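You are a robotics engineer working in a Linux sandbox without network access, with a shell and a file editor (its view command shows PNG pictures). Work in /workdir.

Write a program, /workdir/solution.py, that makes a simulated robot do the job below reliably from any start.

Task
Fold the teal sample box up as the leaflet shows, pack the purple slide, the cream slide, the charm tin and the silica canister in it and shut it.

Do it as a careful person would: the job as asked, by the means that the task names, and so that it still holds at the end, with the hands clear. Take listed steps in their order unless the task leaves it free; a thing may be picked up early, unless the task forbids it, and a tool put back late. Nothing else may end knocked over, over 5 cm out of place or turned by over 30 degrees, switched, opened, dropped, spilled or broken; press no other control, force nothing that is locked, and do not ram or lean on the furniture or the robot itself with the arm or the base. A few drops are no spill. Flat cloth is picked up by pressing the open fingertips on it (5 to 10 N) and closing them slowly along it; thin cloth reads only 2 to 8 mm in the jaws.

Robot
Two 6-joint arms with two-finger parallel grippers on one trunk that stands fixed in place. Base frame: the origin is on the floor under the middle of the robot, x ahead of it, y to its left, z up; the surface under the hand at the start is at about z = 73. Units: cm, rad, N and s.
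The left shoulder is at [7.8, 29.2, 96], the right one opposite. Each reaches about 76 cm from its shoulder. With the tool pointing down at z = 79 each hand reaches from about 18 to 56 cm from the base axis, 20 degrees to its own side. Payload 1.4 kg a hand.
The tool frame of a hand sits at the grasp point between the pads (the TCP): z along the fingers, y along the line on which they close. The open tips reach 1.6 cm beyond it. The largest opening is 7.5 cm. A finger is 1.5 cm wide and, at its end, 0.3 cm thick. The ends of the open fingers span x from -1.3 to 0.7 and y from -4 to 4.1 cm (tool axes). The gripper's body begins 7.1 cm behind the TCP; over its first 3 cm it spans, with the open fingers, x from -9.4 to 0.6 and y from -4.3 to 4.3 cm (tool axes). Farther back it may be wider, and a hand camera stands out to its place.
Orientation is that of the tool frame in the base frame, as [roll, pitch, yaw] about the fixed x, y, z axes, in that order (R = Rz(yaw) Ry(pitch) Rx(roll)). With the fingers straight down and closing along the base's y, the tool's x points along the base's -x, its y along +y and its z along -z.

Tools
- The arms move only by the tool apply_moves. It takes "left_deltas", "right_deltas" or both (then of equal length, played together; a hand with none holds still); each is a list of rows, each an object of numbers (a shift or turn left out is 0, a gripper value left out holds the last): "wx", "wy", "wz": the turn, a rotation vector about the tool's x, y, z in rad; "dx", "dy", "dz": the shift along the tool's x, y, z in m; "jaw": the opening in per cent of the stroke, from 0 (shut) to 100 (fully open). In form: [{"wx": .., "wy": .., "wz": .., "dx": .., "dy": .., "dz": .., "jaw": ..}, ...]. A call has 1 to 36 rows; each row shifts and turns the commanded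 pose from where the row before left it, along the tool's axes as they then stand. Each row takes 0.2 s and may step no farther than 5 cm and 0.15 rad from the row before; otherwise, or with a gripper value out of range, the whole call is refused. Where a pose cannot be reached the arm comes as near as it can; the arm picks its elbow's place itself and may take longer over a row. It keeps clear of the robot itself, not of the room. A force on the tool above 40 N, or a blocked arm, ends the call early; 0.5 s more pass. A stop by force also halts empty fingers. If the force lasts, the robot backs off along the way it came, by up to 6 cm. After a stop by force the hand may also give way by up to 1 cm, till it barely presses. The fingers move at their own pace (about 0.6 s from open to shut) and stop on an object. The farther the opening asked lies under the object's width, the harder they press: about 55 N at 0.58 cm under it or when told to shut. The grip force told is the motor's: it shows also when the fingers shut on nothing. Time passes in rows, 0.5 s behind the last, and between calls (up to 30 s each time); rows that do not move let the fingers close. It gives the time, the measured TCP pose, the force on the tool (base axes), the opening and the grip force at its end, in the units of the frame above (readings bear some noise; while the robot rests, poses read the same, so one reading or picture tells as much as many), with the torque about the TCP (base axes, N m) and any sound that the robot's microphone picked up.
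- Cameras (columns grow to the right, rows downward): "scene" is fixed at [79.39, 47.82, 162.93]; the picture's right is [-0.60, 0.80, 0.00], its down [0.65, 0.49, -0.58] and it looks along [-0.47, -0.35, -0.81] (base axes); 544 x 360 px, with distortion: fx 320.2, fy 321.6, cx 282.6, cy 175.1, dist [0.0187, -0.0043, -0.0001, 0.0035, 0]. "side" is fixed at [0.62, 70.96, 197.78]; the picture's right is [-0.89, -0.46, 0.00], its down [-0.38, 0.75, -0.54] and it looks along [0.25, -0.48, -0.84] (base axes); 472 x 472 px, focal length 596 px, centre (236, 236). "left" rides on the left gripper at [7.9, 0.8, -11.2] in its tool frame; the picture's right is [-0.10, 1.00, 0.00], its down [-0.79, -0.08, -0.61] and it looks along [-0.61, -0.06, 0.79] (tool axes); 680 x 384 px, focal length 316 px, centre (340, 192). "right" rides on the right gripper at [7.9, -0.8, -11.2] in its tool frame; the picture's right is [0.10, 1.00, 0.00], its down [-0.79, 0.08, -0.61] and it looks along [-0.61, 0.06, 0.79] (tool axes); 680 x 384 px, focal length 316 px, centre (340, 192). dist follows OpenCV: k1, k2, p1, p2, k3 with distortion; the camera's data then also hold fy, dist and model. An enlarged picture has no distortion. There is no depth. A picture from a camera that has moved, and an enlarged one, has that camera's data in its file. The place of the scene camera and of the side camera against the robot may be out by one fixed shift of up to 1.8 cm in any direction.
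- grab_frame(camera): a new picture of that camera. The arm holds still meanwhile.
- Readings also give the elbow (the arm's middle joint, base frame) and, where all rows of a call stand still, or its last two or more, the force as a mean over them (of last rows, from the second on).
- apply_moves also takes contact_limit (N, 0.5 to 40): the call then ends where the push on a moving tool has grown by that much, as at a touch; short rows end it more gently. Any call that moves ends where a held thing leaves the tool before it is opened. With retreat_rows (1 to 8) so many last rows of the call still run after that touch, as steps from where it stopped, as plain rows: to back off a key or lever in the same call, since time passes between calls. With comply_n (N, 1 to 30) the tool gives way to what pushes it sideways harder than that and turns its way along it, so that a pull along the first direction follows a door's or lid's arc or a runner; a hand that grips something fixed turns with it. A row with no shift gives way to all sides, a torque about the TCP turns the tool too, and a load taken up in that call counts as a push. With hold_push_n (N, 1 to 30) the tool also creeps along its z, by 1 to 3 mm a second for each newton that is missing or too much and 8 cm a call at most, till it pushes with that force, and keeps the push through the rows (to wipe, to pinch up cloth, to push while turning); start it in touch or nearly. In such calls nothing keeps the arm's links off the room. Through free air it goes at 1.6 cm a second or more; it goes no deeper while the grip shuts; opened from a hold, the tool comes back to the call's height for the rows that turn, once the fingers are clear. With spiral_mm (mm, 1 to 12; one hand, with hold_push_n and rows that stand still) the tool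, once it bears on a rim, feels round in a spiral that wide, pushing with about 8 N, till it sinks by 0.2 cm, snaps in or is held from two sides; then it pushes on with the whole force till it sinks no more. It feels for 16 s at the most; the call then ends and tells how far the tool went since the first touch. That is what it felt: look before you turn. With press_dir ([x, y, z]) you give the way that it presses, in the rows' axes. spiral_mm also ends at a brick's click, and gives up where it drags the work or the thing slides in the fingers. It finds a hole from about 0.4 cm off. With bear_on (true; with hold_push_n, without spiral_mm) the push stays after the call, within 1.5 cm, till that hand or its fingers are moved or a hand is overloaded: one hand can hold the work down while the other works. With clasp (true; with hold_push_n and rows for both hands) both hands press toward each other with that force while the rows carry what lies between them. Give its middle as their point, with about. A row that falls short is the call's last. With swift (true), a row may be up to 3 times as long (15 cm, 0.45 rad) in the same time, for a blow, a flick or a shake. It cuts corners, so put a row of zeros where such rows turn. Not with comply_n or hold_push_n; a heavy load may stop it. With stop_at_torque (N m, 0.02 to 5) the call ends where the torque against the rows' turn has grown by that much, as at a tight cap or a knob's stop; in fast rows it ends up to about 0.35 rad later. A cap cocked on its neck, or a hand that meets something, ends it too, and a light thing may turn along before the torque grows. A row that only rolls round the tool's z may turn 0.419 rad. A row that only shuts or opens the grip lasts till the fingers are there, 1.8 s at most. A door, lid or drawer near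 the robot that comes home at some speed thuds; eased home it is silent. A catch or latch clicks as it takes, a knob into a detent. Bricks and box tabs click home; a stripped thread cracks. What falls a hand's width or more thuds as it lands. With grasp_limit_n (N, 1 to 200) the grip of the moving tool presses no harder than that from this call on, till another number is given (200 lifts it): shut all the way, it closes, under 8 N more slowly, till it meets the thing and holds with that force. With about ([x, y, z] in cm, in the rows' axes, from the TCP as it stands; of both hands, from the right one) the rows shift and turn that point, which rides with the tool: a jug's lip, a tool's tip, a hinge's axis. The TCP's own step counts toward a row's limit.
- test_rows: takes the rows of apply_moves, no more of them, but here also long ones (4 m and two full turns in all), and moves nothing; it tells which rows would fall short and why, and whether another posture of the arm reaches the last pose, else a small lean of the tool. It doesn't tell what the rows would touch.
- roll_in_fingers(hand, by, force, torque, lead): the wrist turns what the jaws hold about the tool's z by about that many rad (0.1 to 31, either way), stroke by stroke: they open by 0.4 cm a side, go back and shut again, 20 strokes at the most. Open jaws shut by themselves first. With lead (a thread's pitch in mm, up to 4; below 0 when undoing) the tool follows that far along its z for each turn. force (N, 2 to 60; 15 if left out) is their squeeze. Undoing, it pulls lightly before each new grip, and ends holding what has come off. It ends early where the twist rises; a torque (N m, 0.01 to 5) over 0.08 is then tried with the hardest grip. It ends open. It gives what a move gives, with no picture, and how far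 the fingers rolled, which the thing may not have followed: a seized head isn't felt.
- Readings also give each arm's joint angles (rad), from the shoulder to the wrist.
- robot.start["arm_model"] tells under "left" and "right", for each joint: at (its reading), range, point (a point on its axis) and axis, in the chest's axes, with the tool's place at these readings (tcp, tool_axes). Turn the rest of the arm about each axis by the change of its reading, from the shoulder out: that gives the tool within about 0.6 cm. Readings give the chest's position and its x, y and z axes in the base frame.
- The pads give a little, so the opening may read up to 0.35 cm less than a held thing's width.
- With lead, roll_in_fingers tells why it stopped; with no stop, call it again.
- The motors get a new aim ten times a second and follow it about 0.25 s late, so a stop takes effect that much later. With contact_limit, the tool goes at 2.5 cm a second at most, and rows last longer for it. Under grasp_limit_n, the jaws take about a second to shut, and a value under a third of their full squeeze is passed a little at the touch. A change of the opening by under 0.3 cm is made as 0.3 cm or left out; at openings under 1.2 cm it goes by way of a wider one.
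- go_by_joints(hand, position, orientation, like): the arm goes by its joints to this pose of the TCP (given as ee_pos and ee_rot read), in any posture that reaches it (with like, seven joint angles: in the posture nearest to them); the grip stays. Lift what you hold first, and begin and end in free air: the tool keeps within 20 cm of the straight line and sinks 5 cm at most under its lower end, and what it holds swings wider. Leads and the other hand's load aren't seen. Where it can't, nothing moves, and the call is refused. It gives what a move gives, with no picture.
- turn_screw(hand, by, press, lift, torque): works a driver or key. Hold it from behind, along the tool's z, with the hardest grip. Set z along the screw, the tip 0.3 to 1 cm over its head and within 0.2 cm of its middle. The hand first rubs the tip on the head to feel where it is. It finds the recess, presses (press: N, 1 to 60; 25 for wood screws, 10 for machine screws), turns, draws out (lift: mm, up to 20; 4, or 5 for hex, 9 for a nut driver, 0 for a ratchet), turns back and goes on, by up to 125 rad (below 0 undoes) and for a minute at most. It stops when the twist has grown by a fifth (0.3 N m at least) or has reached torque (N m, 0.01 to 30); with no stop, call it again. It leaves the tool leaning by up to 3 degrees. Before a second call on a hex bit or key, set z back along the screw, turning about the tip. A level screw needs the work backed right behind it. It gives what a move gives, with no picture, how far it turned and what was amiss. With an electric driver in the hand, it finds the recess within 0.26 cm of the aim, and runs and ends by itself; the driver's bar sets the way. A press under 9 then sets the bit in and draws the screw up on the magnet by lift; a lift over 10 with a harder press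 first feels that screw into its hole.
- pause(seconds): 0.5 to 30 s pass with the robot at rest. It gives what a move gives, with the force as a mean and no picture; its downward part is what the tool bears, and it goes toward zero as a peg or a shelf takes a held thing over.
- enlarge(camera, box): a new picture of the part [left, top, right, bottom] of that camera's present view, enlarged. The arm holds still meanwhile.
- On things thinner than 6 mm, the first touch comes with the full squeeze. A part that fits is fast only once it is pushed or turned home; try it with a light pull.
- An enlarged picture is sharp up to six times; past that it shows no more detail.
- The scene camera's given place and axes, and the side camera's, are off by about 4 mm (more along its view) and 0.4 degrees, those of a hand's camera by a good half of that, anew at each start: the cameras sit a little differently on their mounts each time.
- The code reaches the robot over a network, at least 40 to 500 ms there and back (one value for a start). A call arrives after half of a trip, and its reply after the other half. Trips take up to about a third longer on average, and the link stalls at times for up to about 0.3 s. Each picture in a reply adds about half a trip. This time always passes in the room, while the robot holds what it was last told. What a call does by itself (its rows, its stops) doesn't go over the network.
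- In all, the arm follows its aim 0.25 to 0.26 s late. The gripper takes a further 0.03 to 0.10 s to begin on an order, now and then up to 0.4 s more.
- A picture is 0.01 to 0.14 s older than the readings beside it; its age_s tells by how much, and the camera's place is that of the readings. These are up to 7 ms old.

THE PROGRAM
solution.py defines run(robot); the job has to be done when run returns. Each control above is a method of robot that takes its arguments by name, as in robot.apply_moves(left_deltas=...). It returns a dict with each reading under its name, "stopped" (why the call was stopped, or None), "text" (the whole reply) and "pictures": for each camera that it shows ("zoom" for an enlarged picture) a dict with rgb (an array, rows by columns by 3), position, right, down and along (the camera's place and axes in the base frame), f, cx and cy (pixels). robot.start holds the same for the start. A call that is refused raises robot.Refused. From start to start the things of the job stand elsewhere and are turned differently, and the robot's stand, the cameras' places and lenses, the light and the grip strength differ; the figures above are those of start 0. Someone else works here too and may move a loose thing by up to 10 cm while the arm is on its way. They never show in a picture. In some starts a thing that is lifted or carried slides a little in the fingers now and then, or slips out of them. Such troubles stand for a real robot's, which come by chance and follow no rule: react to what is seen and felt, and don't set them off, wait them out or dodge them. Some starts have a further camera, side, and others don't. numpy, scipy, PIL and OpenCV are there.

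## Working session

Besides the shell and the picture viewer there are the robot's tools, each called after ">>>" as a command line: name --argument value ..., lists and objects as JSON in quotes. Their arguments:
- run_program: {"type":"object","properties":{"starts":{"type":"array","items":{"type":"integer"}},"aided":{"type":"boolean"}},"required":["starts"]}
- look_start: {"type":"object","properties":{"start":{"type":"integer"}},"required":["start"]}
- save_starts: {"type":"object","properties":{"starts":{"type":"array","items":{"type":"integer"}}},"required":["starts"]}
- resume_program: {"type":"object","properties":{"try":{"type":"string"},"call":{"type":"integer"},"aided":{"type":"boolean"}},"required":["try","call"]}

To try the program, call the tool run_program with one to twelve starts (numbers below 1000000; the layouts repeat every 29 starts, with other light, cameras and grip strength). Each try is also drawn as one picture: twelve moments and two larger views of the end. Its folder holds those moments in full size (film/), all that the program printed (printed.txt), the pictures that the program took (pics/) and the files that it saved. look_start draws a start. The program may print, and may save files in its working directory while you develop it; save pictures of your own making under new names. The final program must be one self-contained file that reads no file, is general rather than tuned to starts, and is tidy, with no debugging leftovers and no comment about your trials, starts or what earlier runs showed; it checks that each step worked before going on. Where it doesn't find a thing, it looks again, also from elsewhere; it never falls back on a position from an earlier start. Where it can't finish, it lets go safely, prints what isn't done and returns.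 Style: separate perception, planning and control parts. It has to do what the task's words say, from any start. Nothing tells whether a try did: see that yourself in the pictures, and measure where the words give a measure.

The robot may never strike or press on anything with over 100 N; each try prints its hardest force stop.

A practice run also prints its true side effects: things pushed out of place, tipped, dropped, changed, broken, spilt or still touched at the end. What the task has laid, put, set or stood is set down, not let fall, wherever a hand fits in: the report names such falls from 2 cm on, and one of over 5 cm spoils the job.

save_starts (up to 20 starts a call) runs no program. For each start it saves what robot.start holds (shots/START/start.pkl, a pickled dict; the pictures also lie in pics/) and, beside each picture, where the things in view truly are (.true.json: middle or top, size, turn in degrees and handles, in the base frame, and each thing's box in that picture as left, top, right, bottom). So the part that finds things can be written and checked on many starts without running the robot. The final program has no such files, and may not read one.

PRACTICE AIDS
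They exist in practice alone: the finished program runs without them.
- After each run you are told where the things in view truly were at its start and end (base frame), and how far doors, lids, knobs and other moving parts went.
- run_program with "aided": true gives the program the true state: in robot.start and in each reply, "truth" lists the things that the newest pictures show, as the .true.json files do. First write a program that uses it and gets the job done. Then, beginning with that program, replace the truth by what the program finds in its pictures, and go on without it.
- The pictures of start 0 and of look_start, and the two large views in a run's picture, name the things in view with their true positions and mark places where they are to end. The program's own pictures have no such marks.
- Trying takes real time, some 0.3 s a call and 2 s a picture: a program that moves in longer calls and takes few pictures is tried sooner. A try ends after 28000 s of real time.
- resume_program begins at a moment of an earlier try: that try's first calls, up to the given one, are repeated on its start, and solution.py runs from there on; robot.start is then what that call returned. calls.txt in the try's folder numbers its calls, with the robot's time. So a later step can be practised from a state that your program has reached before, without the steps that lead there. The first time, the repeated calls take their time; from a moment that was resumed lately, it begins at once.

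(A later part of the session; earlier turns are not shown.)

```bash
cd /workdir && cat src/a_geometry.py && cat tmp/ed.py && cat dev/go.sh && cat mk.sh
```

```text
"""Folds the teal sample box, packs the four samples into it and shuts it.

Parts: geometry (frames, the box, the arms), perception, planning, control and the task itself.
Lengths are in cm, forces in N; angles are in degrees except for joint angles and rotation vectors.
"""
import contextlib
import copy
import itertools
import math
import re
from dataclasses import dataclass, replace
from functools import partial

import cv2
import numpy as np
from scipy.spatial import cKDTree
from scipy.spatial.transform import Rotation

HANDS = ("left", "right")
TABLE = 73.0
EX, EY, EZ = np.eye(3)


class Unfinished(Exception):
    """A step could not be brought to its end."""


def other(hand):
    return HANDS[1 - HANDS.index(hand)]


# ======================================================================================================
# Geometry: frames
# ======================================================================================================

def unit(v):
    v = np.asarray(v, float)
    return v / np.linalg.norm(v, axis=-1, keepdims=True)


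def sin(degrees):
    return np.sin(np.radians(degrees))


def cos(degrees):
    return np.cos(np.radians(degrees))


def wrapped(degrees):
    return (degrees + 180) % 360 - 180


def turned(vector):
    """Rotation matrix of a rotation vector."""
    return cv2.Rodrigues(np.array(vector, float))[0]


def turn_vector(R):
    return Rotation.from_matrix(R).as_rotvec()


def rotation(axis, degrees):
    return turned(unit(axis) * math.radians(degrees))


def pose(position=(0, 0, 0), R=np.eye(3)):
    T = np.eye(4)
    T[:3, :3], T[:3, 3] = R, position
    return T


def inverse(T):
    return pose(-T[:3, :3].T @ T[:3, 3], T[:3, :3].T)


def moved(T, points):
    return np.asarray(points, float) @ T[:3, :3].T + T[:3, 3]


def swung(point, axis, degrees):
    """The motion that turns things about a line."""
    R = rotation(axis, degrees)
    return pose(point - R @ point, R)


def shifted(T, by):
    return pose(T[:3, 3] + by, T[:3, :3])


def between(A, B, share):
    turn = turn_vector(A[:3, :3].T @ B[:3, :3])
    return pose(A[:3, 3] + (B[:3, 3] - A[:3, 3]) * share, A[:3, :3] @ turned(turn * share))


def gap(A, B):
    """Distance and angle (rad) between two poses."""
    return np.linalg.norm(B[:3, 3] - A[:3, 3]), np.linalg.norm(turn_vector(A[:3, :3].T @ B[:3, :3]))


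def flat_pose(x, y, yaw):
    return pose((x, y, TABLE), rotation(EZ, yaw))


def heading(v):
    return math.degrees(math.atan2(v[1], v[0]))


def place_of(T):
    """The x, y and yaw of a level pose."""
    return np.array([*T[:2, 3], heading(T[:, 0])])


def toward(degrees):
    return np.array([cos(degrees), sin(degrees), 0.0])


def tool_axes(z, x):
    """Orientation with the fingers along z and the camera's side as near to x as can be."""
    z = unit(z)
    x = unit(x - z * (z @ x))
    return np.stack([x, np.cross(z, x), z], 1)


def tool_pose(point, R, at):
    """Pose of the tool whose own point `at` lies on `point`."""
    return pose(point - R @ at, R)


# ======================================================================================================
# Geometry: the box. Its frame lies under the middle of the base, x along the front wall, y to the lid.
# ======================================================================================================

CARD = 0.25
RIM = 6.15
HALF_LENGTH, HALF_WIDTH = 10.65, 7.65


@dataclass
class Panel:
    """A panel of the flat blank; it folds up about `axis` through `hinge`, which lie on its parent."""
    parent: str
    hinge: tuple
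    axis: tuple
    outline: np.ndarray


def blank_panels():
    def symmetric(*half):
        return np.array([*half, *((-x, y) for x, y in reversed(half))])

    def mirrored(points, sx, sy=1):
        return (np.array(points) * (sx, sy))[::sx * sy]

    panels = {
        "base": Panel("", (0, 0), (0, 0), symmetric((10.65, -7.65), (10.65, 7.65))),
        "front": Panel("base", (0, -7.65), (-1, 0), symmetric((10.75, -13.575), (10.75, -8.2), (10.65, -7.65))),
        "top": Panel("front", (0, -13.575), (-1, 0), symmetric((10.38, -14.225), (10.38, -13.575))),
        "inner": Panel("top", (0, -14.225), (-1, 0), symmetric(
            (4.15, -19.83), (4.35, -20.1), (7.35, -20.1), (7.55, -19.83), (10.08, -19.83), (10.38, -14.225))),
        "back": Panel("base", (0, 7.65), (1, 0), symmetric((10.65, 7.65), (10.65, 13.575))),
        "lid": Panel("back", (0, 13.575), (1, 0), symmetric((10.21, 13.575), (10.21, 27.87))),
        "flap": Panel("lid", (0, 27.87), (1, 0), symmetric((9.7, 27.87), (8.45, 32.87))),
    }
    side = [(10.65, -7.33), (16.56, -7.33), (16.56, 7.33), (10.65, 7.33)]
    ear = [(10.93, 7.33), (16.38, 7.33), (16.38, 11.3), (15.38, 13.27), (10.93, 13.27)]
    wing = [(10.21, 14.25), (11.2, 14.45), (12.2, 15.1), (13.2, 16.25), (14.2, 17.8), (15.22, 19.8),
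            (15.22, 25.2), (10.21, 27.2)]
    for s, sign in ((1, "+"), (-1, "-")):
        panels["side" + sign] = Panel("base", (10.65 * s, 0), (0, -s), mirrored(side, s))
        panels["front ear" + sign] = Panel("side" + sign, (13.65 * s, -7.33), (-1, 0), mirrored(ear, s, -1))
        panels["back ear" + sign] = Panel("side" + sign, (13.65 * s, 7.33), (1, 0), mirrored(ear, s))
        panels["wing" + sign] = Panel("lid", (10.21 * s, 22.0), (0, -s), mirrored(wing, s))
    return panels


PANELS = blank_panels()
CREASES = [name for name in PANELS if name != "base"]


def creases_under(name):
    """The creases that move a panel, its own first."""
    return [] if name == "base" else [name] + creases_under(PANELS[name].parent)


def edge_samples(outline, step):
    """Points along a polygon, and the direction of the edge at each."""
    points, directions = [], []
    for a, b in zip(outline, np.roll(outline, -1, 0)):
        count = int(np.linalg.norm(b - a) / step)
        points += [a + (b - a) * (i + 0.5) / count for i in range(count)]
        directions += [unit(b - a)] * count
    return np.array(points), np.array(directions)


def surface_samples(outline):
    low, high = outline.min(0), outline.max(0)
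    grid = itertools.product(np.arange(low[0] + 1, high[0], 1.8), np.arange(low[1] + 1, high[1], 1.8))
    contour = outline.astype(np.float32)
    inside = [p for p in grid if cv2.pointPolygonTest(contour, p, False) > 0]
    return np.vstack([outline, edge_samples(outline, 0.8)[0], np.reshape(inside, (-1, 2))])


def lifted(points, z):
    return np.c_[points, np.full(len(points), z)]


SURFACES = {name: lifted(surface_samples(panel.outline), CARD / 2) for name, panel in PANELS.items()}


class Box:
    """The box at one moment: where it lies and how far each crease is folded."""

    def __init__(self, place, angles=None):
        self.place = place
        self.angles = {name: 0.0 for name in CREASES} | (angles or {})
        self.frames = {"base": place}
        for name in CREASES:
            panel = PANELS[name]
            fold = swung(np.array([*panel.hinge, CARD / 2]), (*panel.axis, 0), self.angles[name])
            self.frames[name] = self.frames[panel.parent] @ fold

    def folded(self, angles):
        return Box(self.place, self.angles | angles)

    def at(self, place):
        """The same shape at another place (x, y, yaw)."""
        box = copy.copy(self)
        box.place = flat_pose(*place)
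        box.frames = {name: box.place @ inverse(self.place) @ frame for name, frame in self.frames.items()}
        return box

    def point(self, x, y, z=0.0, on="base"):
        return moved(self.frames[on], (x, y, z))

    def direction(self, v, on="base"):
        return self.frames[on][:3, :3] @ v

    def crease(self, name):
        """A point on a crease and its axis."""
        panel = PANELS[name]
        return self.point(*panel.hinge, CARD / 2, panel.parent), self.direction((*panel.axis, 0), panel.parent)

    def fold_axes(self, name):
        """A point on a crease, its axis, the way the unfolded panel points, and the parent's inner normal."""
        point, axis = self.crease(name)
        up = self.direction(EZ, PANELS[name].parent)
        return point, axis, np.cross(up, axis), up

    def cloud(self, without=()):
        return np.vstack([moved(self.frames[name], SURFACES[name]) for name in PANELS if name not in without])


# ======================================================================================================
# Geometry: the samples, each made of convex parts. A slide's toe points along its y.
# ======================================================================================================

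def sole(*stations):
    """A piece of a slide's sole, from its (y, left edge, right edge) at some stations."""
    return np.array([(x, y, z) for y, *edges in stations for x in edges for z in (0.2, 1.5)])


def disc(radius, z):
    return np.array([(radius * cos(angle), radius * sin(angle), z) for angle in range(0, 360, 20)])


SLIDE = [sole((-6.7, -0.4, 0.4), (-6.3, -1.35, 1.3), (-5.5, -1.8, 1.8), (-4.2, -1.95, 1.9), (-2, -1.85, 1.95)),
         sole((-2, -1.85, 1.95), (0, -2.0, 2.15), (2, -2.35, 2.55)),
         sole((2, -2.35, 2.55), (4.2, -2.3, 2.5), (5.5, -1.9, 2.0), (6.3, -1.3, 1.2), (6.7, -0.2, 0.2)),
         np.array([(half * cos(angle), y, 1.5 + rise * sin(angle))
                   for y, half, rise in ((-1.15, 2.2, 2.8), (3.7, 2.5, 1.1)) for angle in range(0, 181, 30)])]
TIN, CANISTER = ([np.vstack([disc(radius, 0), disc(radius, height)])] for radius, height in ((1.75, 2.2), (1.2, 3.0)))


@dataclass
class Sample:
    name: str
    parts: list
    radius: float  # round its spine
    slot: tuple  # its place in the box: toward the robot, and toward the lid
    place: np.ndarray = None  # x, y, yaw

    @property
    def is_slide(self):
        return self.parts is SLIDE

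    @property
    def least_grip(self):
        """The least opening that the fingers read when they hold it across its middle."""
        return 2.2 if self.is_slide else 2 * self.radius - 0.22

    def at(self, place):
        return replace(self, place=np.array(place, float))

    def spine(self):
        return moved(flat_pose(*self.place), np.outer(np.linspace(-4.3, 4.3, 5) * self.is_slide, EY))

    def room(self, points):
        """Its least distance from points, seen from above."""
        return np.linalg.norm(self.spine()[:, None, :2] - points[:, :2], axis=-1).min(initial=99) - self.radius

    def distance(self, sample):
        return np.linalg.norm(self.place[:2] - sample.place[:2])

    def cloud(self):
        points = np.vstack(self.parts)
        return moved(flat_pose(*self.place), np.vstack([points, points * (0.5, 0.8, 1)]))


SAMPLES = [Sample("purple slide", SLIDE, 2.4, (-2.3, -2.1)), Sample("cream slide", SLIDE, 2.4, (-2.3, 4.0)),
           Sample("charm tin", TIN, 1.75, (7.6, -2.0)), Sample("silica canister", CANISTER, 1.2, (7.5, 3.0))]


# ======================================================================================================
# Geometry: the arms
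# ======================================================================================================

FINGER_TIP = 1.6
FULL_OPENING = 7.5
MOTOR_GIVE = 1 / np.array([80, 80, 80, 10, 10, 10])  # rad per N m, seen in the readings
LINK_GIVE = np.radians([0, 0.05, 0.1, 0.6, 0.6, 0.3])  # rad per N m, hidden from the readings


def about(axis, angles):
    """Rotation matrices about the x, y or z axis (0, 1, 2) for an array of angles (rad)."""
    R = np.zeros(np.shape(angles) + (3, 3))
    i, j = (axis + 1) % 3, (axis + 2) % 3
    R[..., axis, axis] = 1
    R[..., i, i] = R[..., j, j] = np.cos(angles)
    R[..., j, i] = np.sin(angles)
    R[..., i, j] = -np.sin(angles)
    return R


class Kinematics:
    """An arm in closed form: a swivel, three pitch joints in one plane, a wrist yaw and a roll.

    Joint values count from the stretched, level arm. All methods take arrays of joints or poses too.
    """

    def __init__(self, start, hand):
        model = start["arm_model"][hand]
        used = [i for i, (low, high) in enumerate(model["range"]) if high > low]
        chest = pose(start["chest position"], np.array(start["chest axes"]).T)
        points = moved(chest, np.array(model["point"])[used])
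        axes = unit(np.array(model["axis"])[used] @ chest[:3, :3].T)
        tool = chest @ pose(model["tcp"], Rotation.from_matrix(np.array(model["tool_axes"]).T).as_matrix())

        wrist = points[5] + axes[5] * ((points[4] - points[5]) @ axes[5])
        self.foot = points[0] * (1, 1, 0)
        swivel = math.radians(heading(wrist - self.foot))
        plane = (np.array([*points[1:4], wrist]) - self.foot) @ about(2, swivel)
        self.shoulder = plane[0] * (1, 0, 1)
        links = np.diff(plane, axis=0)
        self.lengths = np.hypot(links[:, 0], links[:, 2])
        pitches = np.arctan2(-links[:, 2], links[:, 0])
        R = about(2, swivel) @ about(1, pitches[2])
        fingers = tool[:3, 2] @ R
        yaw = math.atan2(fingers[1], fingers[0])
        self.flange = inverse(pose(wrist, R @ about(2, yaw))) @ tool

        joints = np.array([swivel, *np.diff(pitches, prepend=0), yaw, 0])
        signs = np.sign((self.chain(joints)[2] * axes).sum(1))
        travel = np.array(model["range"])[used] - np.array(model["at"])[used, None]
        self.low, self.high = np.sort(joints[:, None] + signs[:, None] * travel, axis=1).T

    def chain(self, q):
        """The tool's pose, a point on each joint's axis, and the axes."""
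        swivel = about(2, q[..., 0])
        points = [self.foot + 0 * swivel[..., 0], self.foot + swivel @ self.shoulder]
        for length, pitch in zip(self.lengths, np.moveaxis(np.cumsum(q[..., 1:4], -1), -1, 0)):
            link = swivel @ about(1, pitch)
            points.append(points[-1] + length * link[..., 0])
        T = np.zeros(q.shape[:-1] + (4, 4))
        T[..., :3, :3] = link @ about(2, q[..., 4]) @ about(0, q[..., 5])
        T[..., :3, 3], T[..., 3, 3] = points[-1], 1
        axes = [swivel[..., 2], *[swivel[..., 1]] * 3, link[..., 2], T[..., :3, 0]]
        return T @ self.flange, np.stack(points + points[-1:], -2), np.stack(axes, -2)

    def tool(self, q):
        return self.chain(q)[0]

    def solve(self, T):
        """Joints for a pose, and the margin (rad) to the nearest limit: below zero it is out of reach."""
        T = T @ inverse(self.flange)
        wrist = T[..., :3, 3] - self.foot
        swivel = np.arctan2(wrist[..., 1], wrist[..., 0])
        R = about(2, -swivel) @ T[..., :3, :3]
        pitch = np.arctan2(-R[..., 2, 0], R[..., 0, 0])
        yaw = np.arcsin(np.clip(R[..., 1, 0], -1, 1))
        rest = about(2, -yaw) @ about(1, -pitch) @ R
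        roll = np.arctan2(rest[..., 2, 1], rest[..., 1, 1])
        upper, fore, hand = self.lengths
        out = np.hypot(wrist[..., 0], wrist[..., 1]) - self.shoulder[0] - hand * np.cos(pitch)
        up = wrist[..., 2] - self.shoulder[2] + hand * np.sin(pitch)
        span = np.hypot(out, up)
        elbow = np.arccos(np.clip((span ** 2 - upper ** 2 - fore ** 2) / (2 * upper * fore), -1, 1))
        shoulder = np.arctan2(-up, out) - np.arctan2(fore * np.sin(elbow), upper + fore * np.cos(elbow))
        q = np.stack([swivel, shoulder, elbow, pitch - shoulder - elbow, yaw, roll], -1)
        middle = (self.low + self.high) / 2
        q = (q - middle + np.pi) % (2 * np.pi) - np.pi + middle
        margin = np.minimum(q - self.low, self.high - q).min(-1)
        return q, np.minimum(margin, (upper + fore - 0.5 - span) / 8)

    def jacobian(self, q, point):
        """Motion of a point that rides on the tool (3 rows) and turn of the tool (3 rows), per joint."""
        _, points, axes = self.chain(q)
        return np.vstack([np.cross(axes, point - points).T, axes.T])

    def torques(self, q, at, force):
        """Joint torques (N m) of a force at a point given in the tool's frame."""
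        T, points, axes = self.chain(q)
        point = (T[..., :3, :3] @ np.asarray(at, float)[..., None])[..., 0] + T[..., :3, 3]
        moments = np.cross(point[..., None, :] - points, np.asarray(force, float)[..., None, :])
        return (moments * axes).sum(-1) / 100

    def sag(self, q):
        """How far the gripper's weight bends the links."""
        return LINK_GIVE * self.torques(q, (-4.4, 0, -10), -9 * EZ)
def sub(f,a,b,n=1):
    s=open(f).read(); assert s.count(a)>=1,(f,a); open(f,'w').write(s.replace(a,b) if n==0 else s.replace(a,b,n))
G,P,C,K,W,T=('/workdir/src/'+x+'.py' for x in('a_geometry','b_perception','c_planning','d_control','e_worker','f_task')); D='/workdir/dev/dbg.py'
#!/bin/bash
# go.sh [RUN_START:STEP | RUN_START:cCALL ...]: dev build that runs from the start, or resumes from whichever of these checkpoints matches
cd /workdir; l=""
for a in "$@"; do r=${a%%_*}; s=${a#*_}; d=/workdir/runs/$(printf %03d $r)_start${s%%:*}; k=${a##*:}; f=$(ls $d/ck_$k.pkl $d/ck_${k}_*.pkl 2>/dev/null | head -1); l="$l'$f',"; echo $f $(grep " CK $k\$" $d/log.txt); done
sed "s#^CKS=.*#CKS=[$l]#" dev/full.py > dev/r.py; ./mk.sh dev/r.py
#!/bin/bash
cd /workdir; cat src/[a-z]_*.py ${1:+dev/dbg.py} "$@" > solution.py; python3 -m py_compile solution.py
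```

```bash
cd /workdir && sed -n 1,400p src/c_planning.py
```

```text
# ======================================================================================================
# Planning: strokes of a hand, and how well they fit
# ======================================================================================================

MOST_LAG = np.array([0.16, 0.16, 0.16, 0.19, 0.18, 0.18])  # rad; a joint that lags much more counts as blocked
FULL_GRIP = 200


@dataclass
class Aim:
    """A waypoint: the tool's true pose, and the force that it is to exert there with its point `at`."""
    pose: np.ndarray
    opening: float
    box: Box = None  # the shape of the box by then
    push: np.ndarray = (0, 0, 0)
    at: np.ndarray = (0, 0, FINGER_TIP)
    pace: float = 1.0  # cm a row on the way there
    wait: int = 0  # still rows once there
    grip: float = FULL_GRIP
    feel: bool = False  # whether to check there if the push was right
    sink: float = 0.0  # cm that the command lies lower, so that the tool surely comes down on what is there


@dataclass
class Stroke:
    """The waypoints of one hand from free air to free air; its fingers may touch the named panels."""
    hand: str
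    aims: list
    touches: tuple = ()
    merit: float = 0.0
    margin: float = 0.0  # room that it needs beyond the usual
    joints: np.ndarray = None

    @property
    def widest(self):
        return max(aim.opening for aim in self.aims)

    def is_like(self, stroke):
        if (self.hand, self.touches, len(self.aims)) != (stroke.hand, stroke.touches, len(stroke.aims)):
            return False
        distance, angle = gap(*(inverse(aim.box.place) @ aim.pose for aim in (self.aims[2], stroke.aims[2])))
        return distance < 10 and angle < 0.12


def displaced(stroke, motion):
    """The same stroke on something that has moved."""
    return replace(stroke, aims=[replace(aim, pose=motion @ aim.pose, push=motion[:3, :3] @ aim.push) for aim in stroke.aims])


def commanded_joints(belief, hand, aims):
    """The joint commands that bring the soft, miscalibrated arm to the aims, their least margin,
    and by what factor the hardest push is more than the arm can give."""
    arm = belief.arms[hand]
    joints, margin = arm.solve(np.array([shifted(aim.pose, -aim.sink * EZ) for aim in aims]))
    torques = arm.torques(joints, [aim.at for aim in aims], [aim.push for aim in aims])
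    strain = np.maximum(1, (abs(torques) * MOTOR_GIVE / MOST_LAG).max(1, keepdims=True))
    torques /= strain
    joints = joints - belief.joint_errors(hand, joints - belief[hand, "offset"]) + torques * (MOTOR_GIVE + LINK_GIVE)
    if margin.min() < 0 or abs(np.diff(joints, axis=0)).max(initial=0) > 1.6:
        return joints, -1, strain.max()
    return joints, arm.solve(arm.tool(joints))[1].min(), strain.max()


def finger_span(back):
    """The tool's x at the two edges of a finger, so far back from its end."""
    return np.maximum(-0.55 - 1.2 * back, -9.4), 0.55


def finger_distance(points, opening):
    """Lower bound of the distance from points in the tool's frame to the wedge-shaped fingers."""
    x, y, back = points[:, 0], abs(points[:, 1]) - opening / 2, FINGER_TIP - points[:, 2]
    low, high = finger_span(back)
    return np.max([-y, (y - 0.3 - 0.32 * back) * 0.95, x - high, (low - x) * 0.64, -back, back - 9], 0)


def body_distance(points):
    def to_block(centre, half):
        return np.linalg.norm(np.maximum(abs(points - centre) - half, 0), axis=1)

    return np.minimum(to_block((-4.4, 0, -13.1), (5, 4.5, 6)), to_block((5, 0, -13), (5.5, 2.4, 2.6)))


BODY_CORNERS = np.array([*itertools.product((0.6, -9.4), (-4.5, 4.5), (-6, -19)),
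                         *((x, y, z) for x, z in ((9.7, -9.9), (11, -11.8), (10.5, -15.6)) for y in (-2.4, 2.4))])


def hand_points(aim):
    """Points on the surface of the hand at an aim."""
    fingers = [(x, side * (aim.opening / 2 + y), FINGER_TIP - back) for side in (1, -1) for back in np.arange(9)
               for x in np.linspace(*finger_span(back), 2 + back // 2) for y in (0, 0.3 + 0.32 * back)]
    body = itertools.product(np.linspace(0.6, -9.4, 4), np.linspace(-4.5, 4.5, 4), np.linspace(-7.1, -19, 5))
    camera = itertools.product((3, 6, 8.5, 10.5), (-2.4, 0, 2.4), (-10.4, -13, -15.6))
    return moved(aim.pose, [*fingers, *body, *camera])


def hand_room(stroke, points):
    """Least room between a hand along its stroke and some points."""
    local = [(moved(inverse(aim.pose), points), aim.opening) for aim in stroke.aims]
    return min(min(finger_distance(p, opening).min(), body_distance(p).min()) for p, opening in local)


def clearance(stroke, obstacles):
    """Least room (cm) between the hand and all that it is not to touch."""
    room = 9.0
    for aim in stroke.aims:
        to_tool = inverse(aim.pose)
        others = moved(to_tool, np.vstack([aim.box.cloud(without=stroke.touches), obstacles]))
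        everything = np.vstack([others, moved(to_tool, aim.box.cloud())])
        room = min(room, finger_distance(others, aim.opening).min() + 0.8, body_distance(everything).min() - 0.3,
                   moved(aim.pose, BODY_CORNERS)[:, 2].min() - TABLE - 0.5, 9 * (moved(aim.pose, TIP)[2] - TABLE + 0.3))
    return room


LINK_RADII = np.repeat([6.4, 6.4, 3.5], 5)


def link_points(arm, joints):
    """Points along the forearm, the wrist and the hand."""
    _, points, axes = arm.chain(joints)
    ends = np.concatenate([points[:, 2:5], points[:, 4:5] + 14 * axes[:, 5:]], 1)
    shares = np.linspace(0, 1, 5)[:, None]
    return (ends[:, :3, None] + np.diff(ends, axis=1)[:, :, None] * shares).reshape(len(joints), -1, 3)


GUARD_BALLS = np.array([(9.5, 0, -12.5, 2.6), *((x, side * y, z, radius) for side in (1, -1) for x, y, z, radius in (
    (-1.3, 3.1, -2.2, 4.7), (0, 5.6, -5.7, 3), (-8.5, 5.6, -6.5, 3.1)))])


def trunk_room(arm, stroke):
    """Least room between an arm and the robot's platform or its own foot, as the robot's own guard reckons it."""
    def distance(points):
        return np.hypot(np.maximum(points[..., 0] - 14.3, 0), np.maximum(points[..., 2] - 85.4, 0))

    centres = GUARD_BALLS[:, :3] * (1, 0.55 + 0.45 * stroke.widest / FULL_OPENING, 1)
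    balls = np.array([moved(T, centres) for T in arm.tool(stroke.joints)])
    nearest = np.minimum(distance(balls), np.linalg.norm((balls - arm.foot)[..., :2], axis=-1) - 4.6)
    return min((nearest - GUARD_BALLS[:, 3]).min(), (distance(link_points(arm, stroke.joints)) - 0.75 * LINK_RADII).min())


def arm_room(belief, first, second):
    a, b = (link_points(belief.arms[stroke.hand], stroke.joints).reshape(-1, len(LINK_RADII), 1, 3)
            for stroke in (first, second))
    distances = np.linalg.norm(a[:, None] - b.swapaxes(1, 2), axis=-1)
    return (distances - LINK_RADII - LINK_RADII[:, None]).min()


def comfort(room, enough):
    """Zero where there is room enough, falling to -1 where there is none."""
    return -max(0.0, 1 - room / enough) ** 2


def ranked(belief, strokes, obstacles, keep=40):
    """The strokes that can be made, best first."""
    reachable = []
    for stroke in strokes:
        stroke.joints, margin, strain = commanded_joints(belief, stroke.hand, stroke.aims)
        if margin > 0.03 and (room := trunk_room(belief.arms[stroke.hand], stroke)) > 0.6:
            stroke.merit += comfort(margin, 0.2) + comfort(room, 2.5) - 4 * (strain - 1)
            reachable.append(stroke)
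    clear = []
    for stroke in sorted(reachable, key=lambda stroke: -stroke.merit):
        room = clearance(stroke, obstacles) - stroke.margin
        if room > 0:
            stroke.merit += comfort(room, 1.5)
            clear.append(stroke)
        if len(clear) == keep:
            break
    return sorted(clear, key=lambda stroke: -stroke.merit)


def best_pairs(belief, strokes, holding, obstacles):
    """Pairs of a stroke and a hold of the other hand that leaves room for it, best first."""
    strokes, pairs = ranked(belief, strokes, obstacles, 20), []
    for hand in {stroke.hand for stroke in strokes}:
        holds = ranked(belief, holding(other(hand)), obstacles, 150)
        for stroke in (stroke for stroke in strokes if stroke.hand == hand and holds):
            swept = np.vstack([aim.box.cloud(without=holds[0].touches) for aim in stroke.aims[::3]])
            for hold in holds:
                room = arm_room(belief, stroke, replace(hold, joints=hold.joints[-1:]))
                if room > -1:
                    lever = np.linalg.norm(hold.aims[-1].pose[:2, 3] - stroke.aims[2].pose[:2, 3])
                    pairs.append((stroke.merit + hold.merit + comfort(room, 7) - lever / 100, stroke, hold, swept))
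    offered = []
    for _, stroke, hold, swept in sorted(pairs, key=lambda pair: -pair[0]):
        if (offered.count(id(stroke)) < 3 and clearance(replace(hold, aims=hold.aims[-1:]), swept) > 0.4
                and hand_room(stroke, hand_points(hold.aims[-1])) > 2):
            offered.append(id(stroke))
            yield stroke, hold


def route(arm, start, goal, obstacles, enough):
    """Free-air poses from one pose to another: up, across with the joints turning evenly, and down."""
    def above(end, height):
        inward = unit((arm.foot - end[:3, 3]) * (1, 1, 0))
        rises = np.array([shifted(end, max(0, height - less - end[2, 3]) * EZ + pull * inward)
                          for less in (0, 3, 6) for pull in (0, 2, 4, 7)] + [end])
        return rises[np.argmax(np.append(arm.solve(rises[:-1])[1] > 0.03, True))]

    best = None
    for height in TABLE + np.array([12, 16, 21, 26, 32]):
        first, last = (arm.solve(above(end, height))[0] for end in (start, goal))
        poses = arm.tool(np.linspace(first, last, 2 + int(abs(last - first).max() / 0.2)))
        room = min(hand_room(Stroke("", [Aim(T, opening) for T in poses]), obstacles) for opening in (0, FULL_OPENING))
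        if best is None or room > best[0] + 0.3:
            best = room, [*poses, goal]
        if room > enough:
            break
    return best[1]


SIGHT_LINES = np.array([toward(bearing) * cos(elevation) + EZ * sin(elevation) for elevation in (85, 72, 60, 48)
                        for bearing in range(0, 360, 90 if elevation > 80 else 30)])


def telling(box, name, lines):
    """Merits of sight lines for making out how far a panel is folded: across its crease, and a little off its plane."""
    if name == "base":
        return lines[:, 2] / 2
    return lines[:, 2] / 2 - 6 * (abs(lines @ box.direction(EZ, name)) - 0.42) ** 2 - 2 * (lines[:, :2] @ box.crease(name)[1][:2]) ** 2


def viewing_strokes(belief, box, points, context, distances, liking):
    """Poses from which a hand's camera sees the points, and as much of their context, past its own fingers.

    `liking` gives the merits of directions from the points to the camera.
    """
    middle = points.mean(0)
    views = list(itertools.product(SIGHT_LINES, distances, range(0, 360, 30)))
    cameras = np.array([pose(middle + distance * line, tool_axes(-line, toward(roll + 1)) @ rotation(EX, -19))
                        for line, distance, roll in views])

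    def shown(some):
        local = np.einsum("cpi,cij->cpj", some - cameras[:, None, :3, 3], cameras[:, :3, :3])
        u, v = np.moveaxis(local[..., :2] / np.maximum(local[..., 2:], 1), -1, 0)
        return ((abs(u) < 0.98) & (abs(v) < 0.56) & ((v < -0.17) | (abs(u) > 0.48 + 1.1 * v))).mean(1)

    merits = 3 * shown(points) + shown(context) + liking(np.array([line for line, _, _ in views]))
    for hand in HANDS:
        tools = cameras @ inverse(belief.cameras[hand])
        joints, margin = belief.arms[hand].solve(tools)
        worth = np.where((margin > 0.1) & (tools[:, 2, 3] > TABLE + 7), merits - abs(joints[:, 4:]).sum(1) / 12, -np.inf)
        for i in np.argsort(-worth)[:40]:
            if np.isfinite(worth[i]):
                yield Stroke(hand, [Aim(tools[i], FULL_OPENING, box)], merit=worth[i], margin=2.5)


# ======================================================================================================
# Planning: the ways to fold
# ======================================================================================================

FOLDING_MOMENT = 0.55  # N cm for each cm of a crease's length


def panel_width(name):
    """How far the free edge lies from the crease, across the panel's middle."""
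    panel = PANELS[name]
    reaches = (panel.outline - panel.hinge) @ np.array([-panel.axis[1], panel.axis[0]])
    return reaches[0 if name == "inner" else reaches.argmax()]


def lowest_corner(R):
    """The tool's x of that corner of a fingertip which hangs lowest."""
    return 0.55 if R[2, 0] < 0 else -0.55


def leaning(up, out, axis, lean, flip):
    """Fingers down, closing across the crease, and leaning along it."""
    return rotation(out, lean) @ tool_axes(-up, flip * axis)


def lifting_strokes(box, name, places):
    """Raises a flat panel a little: one finger presses beside the crease, the other grips the free edge.

    Press and grip are eased as the hand leans over, to spare the wrist.
    """
    point, axis, out, up = box.fold_axes(name)
    span = panel_width(name) + 1.0
    wide, swings = span + 0.6, (44, 38) if name == "inner" else (33, 29)
    for hand, along, lean, flip, swing in itertools.product(HANDS, places, (-28, -15, 0, 15, 28), (1, -1), swings):
        R = leaning(up, out, axis, lean, flip)
        outer = np.sign(R[:, 1] @ out)
        foot = point + along * axis - 1.0 * out + CARD / 2 * up

        def aim(width, angle, opening, height=0.0, press=0, share=0.0, **more):
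            tip = np.array([lowest_corner(R), -outer * width / 2, FINGER_TIP])
            return Aim(tool_pose(foot + height * up, rotation(axis, angle) @ R, tip), opening,
                       box.folded({name: max(angle, 0)}), -press * up, tip + outer * share * width * EY, **more)

        aims = [aim(wide, 0, wide, height=4), aim(wide, -2, wide, height=0.3, pace=1.5), aim(wide, -2, wide, press=12, share=0.5),
                aim(wide, -2, wide, press=25, share=0.3, wait=1, pace=1.5), aim(span, -2, 0, press=25, share=0.3, wait=7, grip=12),
                aim(span, 5, 0, press=25, grip=12), aim(span, 12, 0, press=23, grip=12),
                aim(span, 20, 0, press=20, grip=9), aim(span, swing, 0, press=17, wait=3, grip=9),
                aim(wide - 0.5, swing, wide, press=6, wait=1, pace=2.5), aim(wide, swing - 4, wide, height=1, pace=2),
                aim(wide, 10, wide, height=1.5, pace=2.5), aim(wide, 5, wide, height=5, pace=2.5)]
        yield Stroke(hand, aims, touched_with(name), merit=(swing - swings[0]) / 20 - abs(lean) / 200)


def touched_with(name):
    return (*creases_under(name), "base", *children(name))


def children(name):
    return [child for child in CREASES if name in creases_under(child)[1:]]


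def rest_angle(folded_to):
    """Where a crease springs back to from this angle."""
    return 0.56 * folded_to


def crease_moment(name, angle, rest):
    """What it takes (N cm) to bend a crease to this angle from where it rests."""
    panel = PANELS[name]
    springy = max(15, 0.75 * rest)
    return FOLDING_MOMENT * np.ptp(panel.outline @ panel.axis) * np.clip((angle - rest) / springy, 0, 1)


def sweeping_strokes(box, name, places, end, depth, presses=(), outermost=None, tilts=(20, 10, 0)):
    """Folds a raised panel over with the pad of the trailing finger, presses it down if told, and eases it back.

    While the panel lies low, the pad leans on its edge so that friction takes it along.
    Where more panels follow, the pad slides under the outermost one like a ramp, so that they do not buckle.
    """
    point, axis, out, up = box.fold_axes(name)
    outermost = outermost or name
    edge = box.crease(outermost)[0] + panel_width(outermost) * np.cross(box.direction(EZ, outermost), axis) - point
    width, first = math.hypot(edge @ out, edge @ up), math.degrees(math.atan2(edge @ up, edge @ out))
    for hand, along, tilt, lean, flip in itertools.product(HANDS, places, tilts, (-30, -15, 0, 15, 30), (1, -1)):
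        R = rotation(axis, -tilt) @ leaning(up, out, axis, lean, flip)
        tip = np.array([lowest_corner(R), np.sign(R[:, 1] @ out) * FULL_OPENING / 2, FINGER_TIP])
        down = -up * cos(tilt) - out * sin(tilt)

        def tucked(angle):
            return min(depth, (width * sin(angle) - 0.1 - 0.3 * sin(tilt)) / cos(tilt))

        def aim(angle, rest, aside=np.zeros(3), leans=1, **more):
            radial, normal = out * cos(angle) + up * sin(angle), up * cos(angle) - out * sin(angle)
            if angle < 90 - tilt:
                offset, lever = (width - 0.4) * radial + tucked(angle) * down, width
            else:
                offset, lever = (width - depth) * radial - CARD / 2 * normal, width - depth
            push = normal * crease_moment(name, angle, rest) / lever - 1.5 * up * (width * sin(angle) < 1.2)
            push -= leans * radial * crease_moment(name, 90, 0) / width / math.tan(math.radians(min(angle + tilt + 15, 90)))
            return Aim(tool_pose(point + along * axis + offset + aside, R, tip), FULL_OPENING,
                       box.folded({name: angle}), push, tip, **more)

        rest = rest_angle(end)
        ready = aim(first, first, (1.9 + tucked(first) * sin(tilt)) * out, 0)
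        aims = [raised(ready, 5), ready, aim(first, first, pace=0.7, wait=1)]
        aims += [aim(angle, first, pace=0.7, feel=angle > 60) for angle in first + (end - first) * np.linspace(0.1, 1, 10) ** 1.3]
        aims += [aim(end, first, feel=True, wait=2)]
        way = unit(0.4 * unit(aims[-1].push) + 0.6 * R[:, 2] - 0.3 * EZ)
        aims += [replace(aims[-1], push=press * way, feel=False, wait=3) for press in presses]
        aims += [aim(angle, rest, pace=0.5 if presses else 1) for angle in np.linspace(end, rest - 14, 6)[1:]]
        aims += [aim(rest - 14, rest, -(depth + 0.5) * down, 0, pace=2)]
        aims += [raised(aims[-1], 3)]
        yield Stroke(hand, aims, touched_with(name), merit=(tilt - tilts[0]) / 60 - abs(lean) / 300)


SHUT_FINGERS = np.array([(x, side * (0.3 + 0.32 * back), FINGER_TIP - back) for back in np.arange(0, 7, 0.25)
                         for x in np.linspace(*finger_span(back), 4) for side in (1, -1)])
TIP = np.array([0, 0, FINGER_TIP])


def touching(box, name, R, spot, rest, off=0.0, **more):
    """The aim at which the shut fingers, their tip over a spot (x, y) of a panel, meet its outer face."""
    frame, panel = box.frames[name], PANELS[name]
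    local = (SHUT_FINGERS - TIP) @ R.T @ frame[:3, :3] + (*spot, 0)
    over = ((local[:, :2] > panel.outline.min(0)) & (local[:, :2] < panel.outline.max(0))).all(1)
    first = np.argmax(np.where(over, local[:, 2], -9))
    lever = np.cross(local[first] - (*panel.hinge, 0), EZ) @ (*panel.axis, 0)
    push = frame[:3, 2] * crease_moment(name, box.angles[name], rest) / max(lever, 2)
    tip = moved(frame, (*spot, -local[first, 2] - off))
    return Aim(tool_pose(tip, R, TIP), 0, box, push, SHUT_FINGERS[first], **more)


def raised(aim, by, **changes):
    return replace(aim, **dict(pose=shifted(aim.pose, by * EZ), push=np.zeros(3), wait=0, pace=2, feel=False, sink=0) | changes)


def ear_strokes(box, name, end):
    """Carries an ear round its upright crease, then stands its side wall up again.

    The fingers meet the ear low and far out: a push high up would tip the wall in and jam the ear on the floor.
    Toward the end the wall gives way outward.
    """
    side, first = PANELS[name].parent, box.angles[name]
    box = box.folded({side: 84})
    point, axis, out, inward = box.fold_axes(name)
    sx, sy = np.sign(PANELS[name].hinge)
    for hand, lean, overhang, facing in itertools.product(HANDS, (18, 27, 36), (-15, -5, 5, 15, 25), range(25, 151, 25)):
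        fingers = -EZ - out * math.tan(math.radians(lean)) - inward * (1, 1, 0) * math.tan(math.radians(overhang))
        R = tool_axes(fingers, rotation(axis, facing) @ inward)

        def on_ear(angle, rest, **more):
            height, radius = (np.interp(angle, (40, 100), ends) for ends in ((1.7, 3.0), (4.5, 4.2)))
            spot = sx * (HALF_LENGTH + height), sy * (7.33 + radius)
            return touching(box.folded({name: angle, side: np.interp(angle, (90, 170), (84, 64))}), name, R, spot, rest, **more)
```

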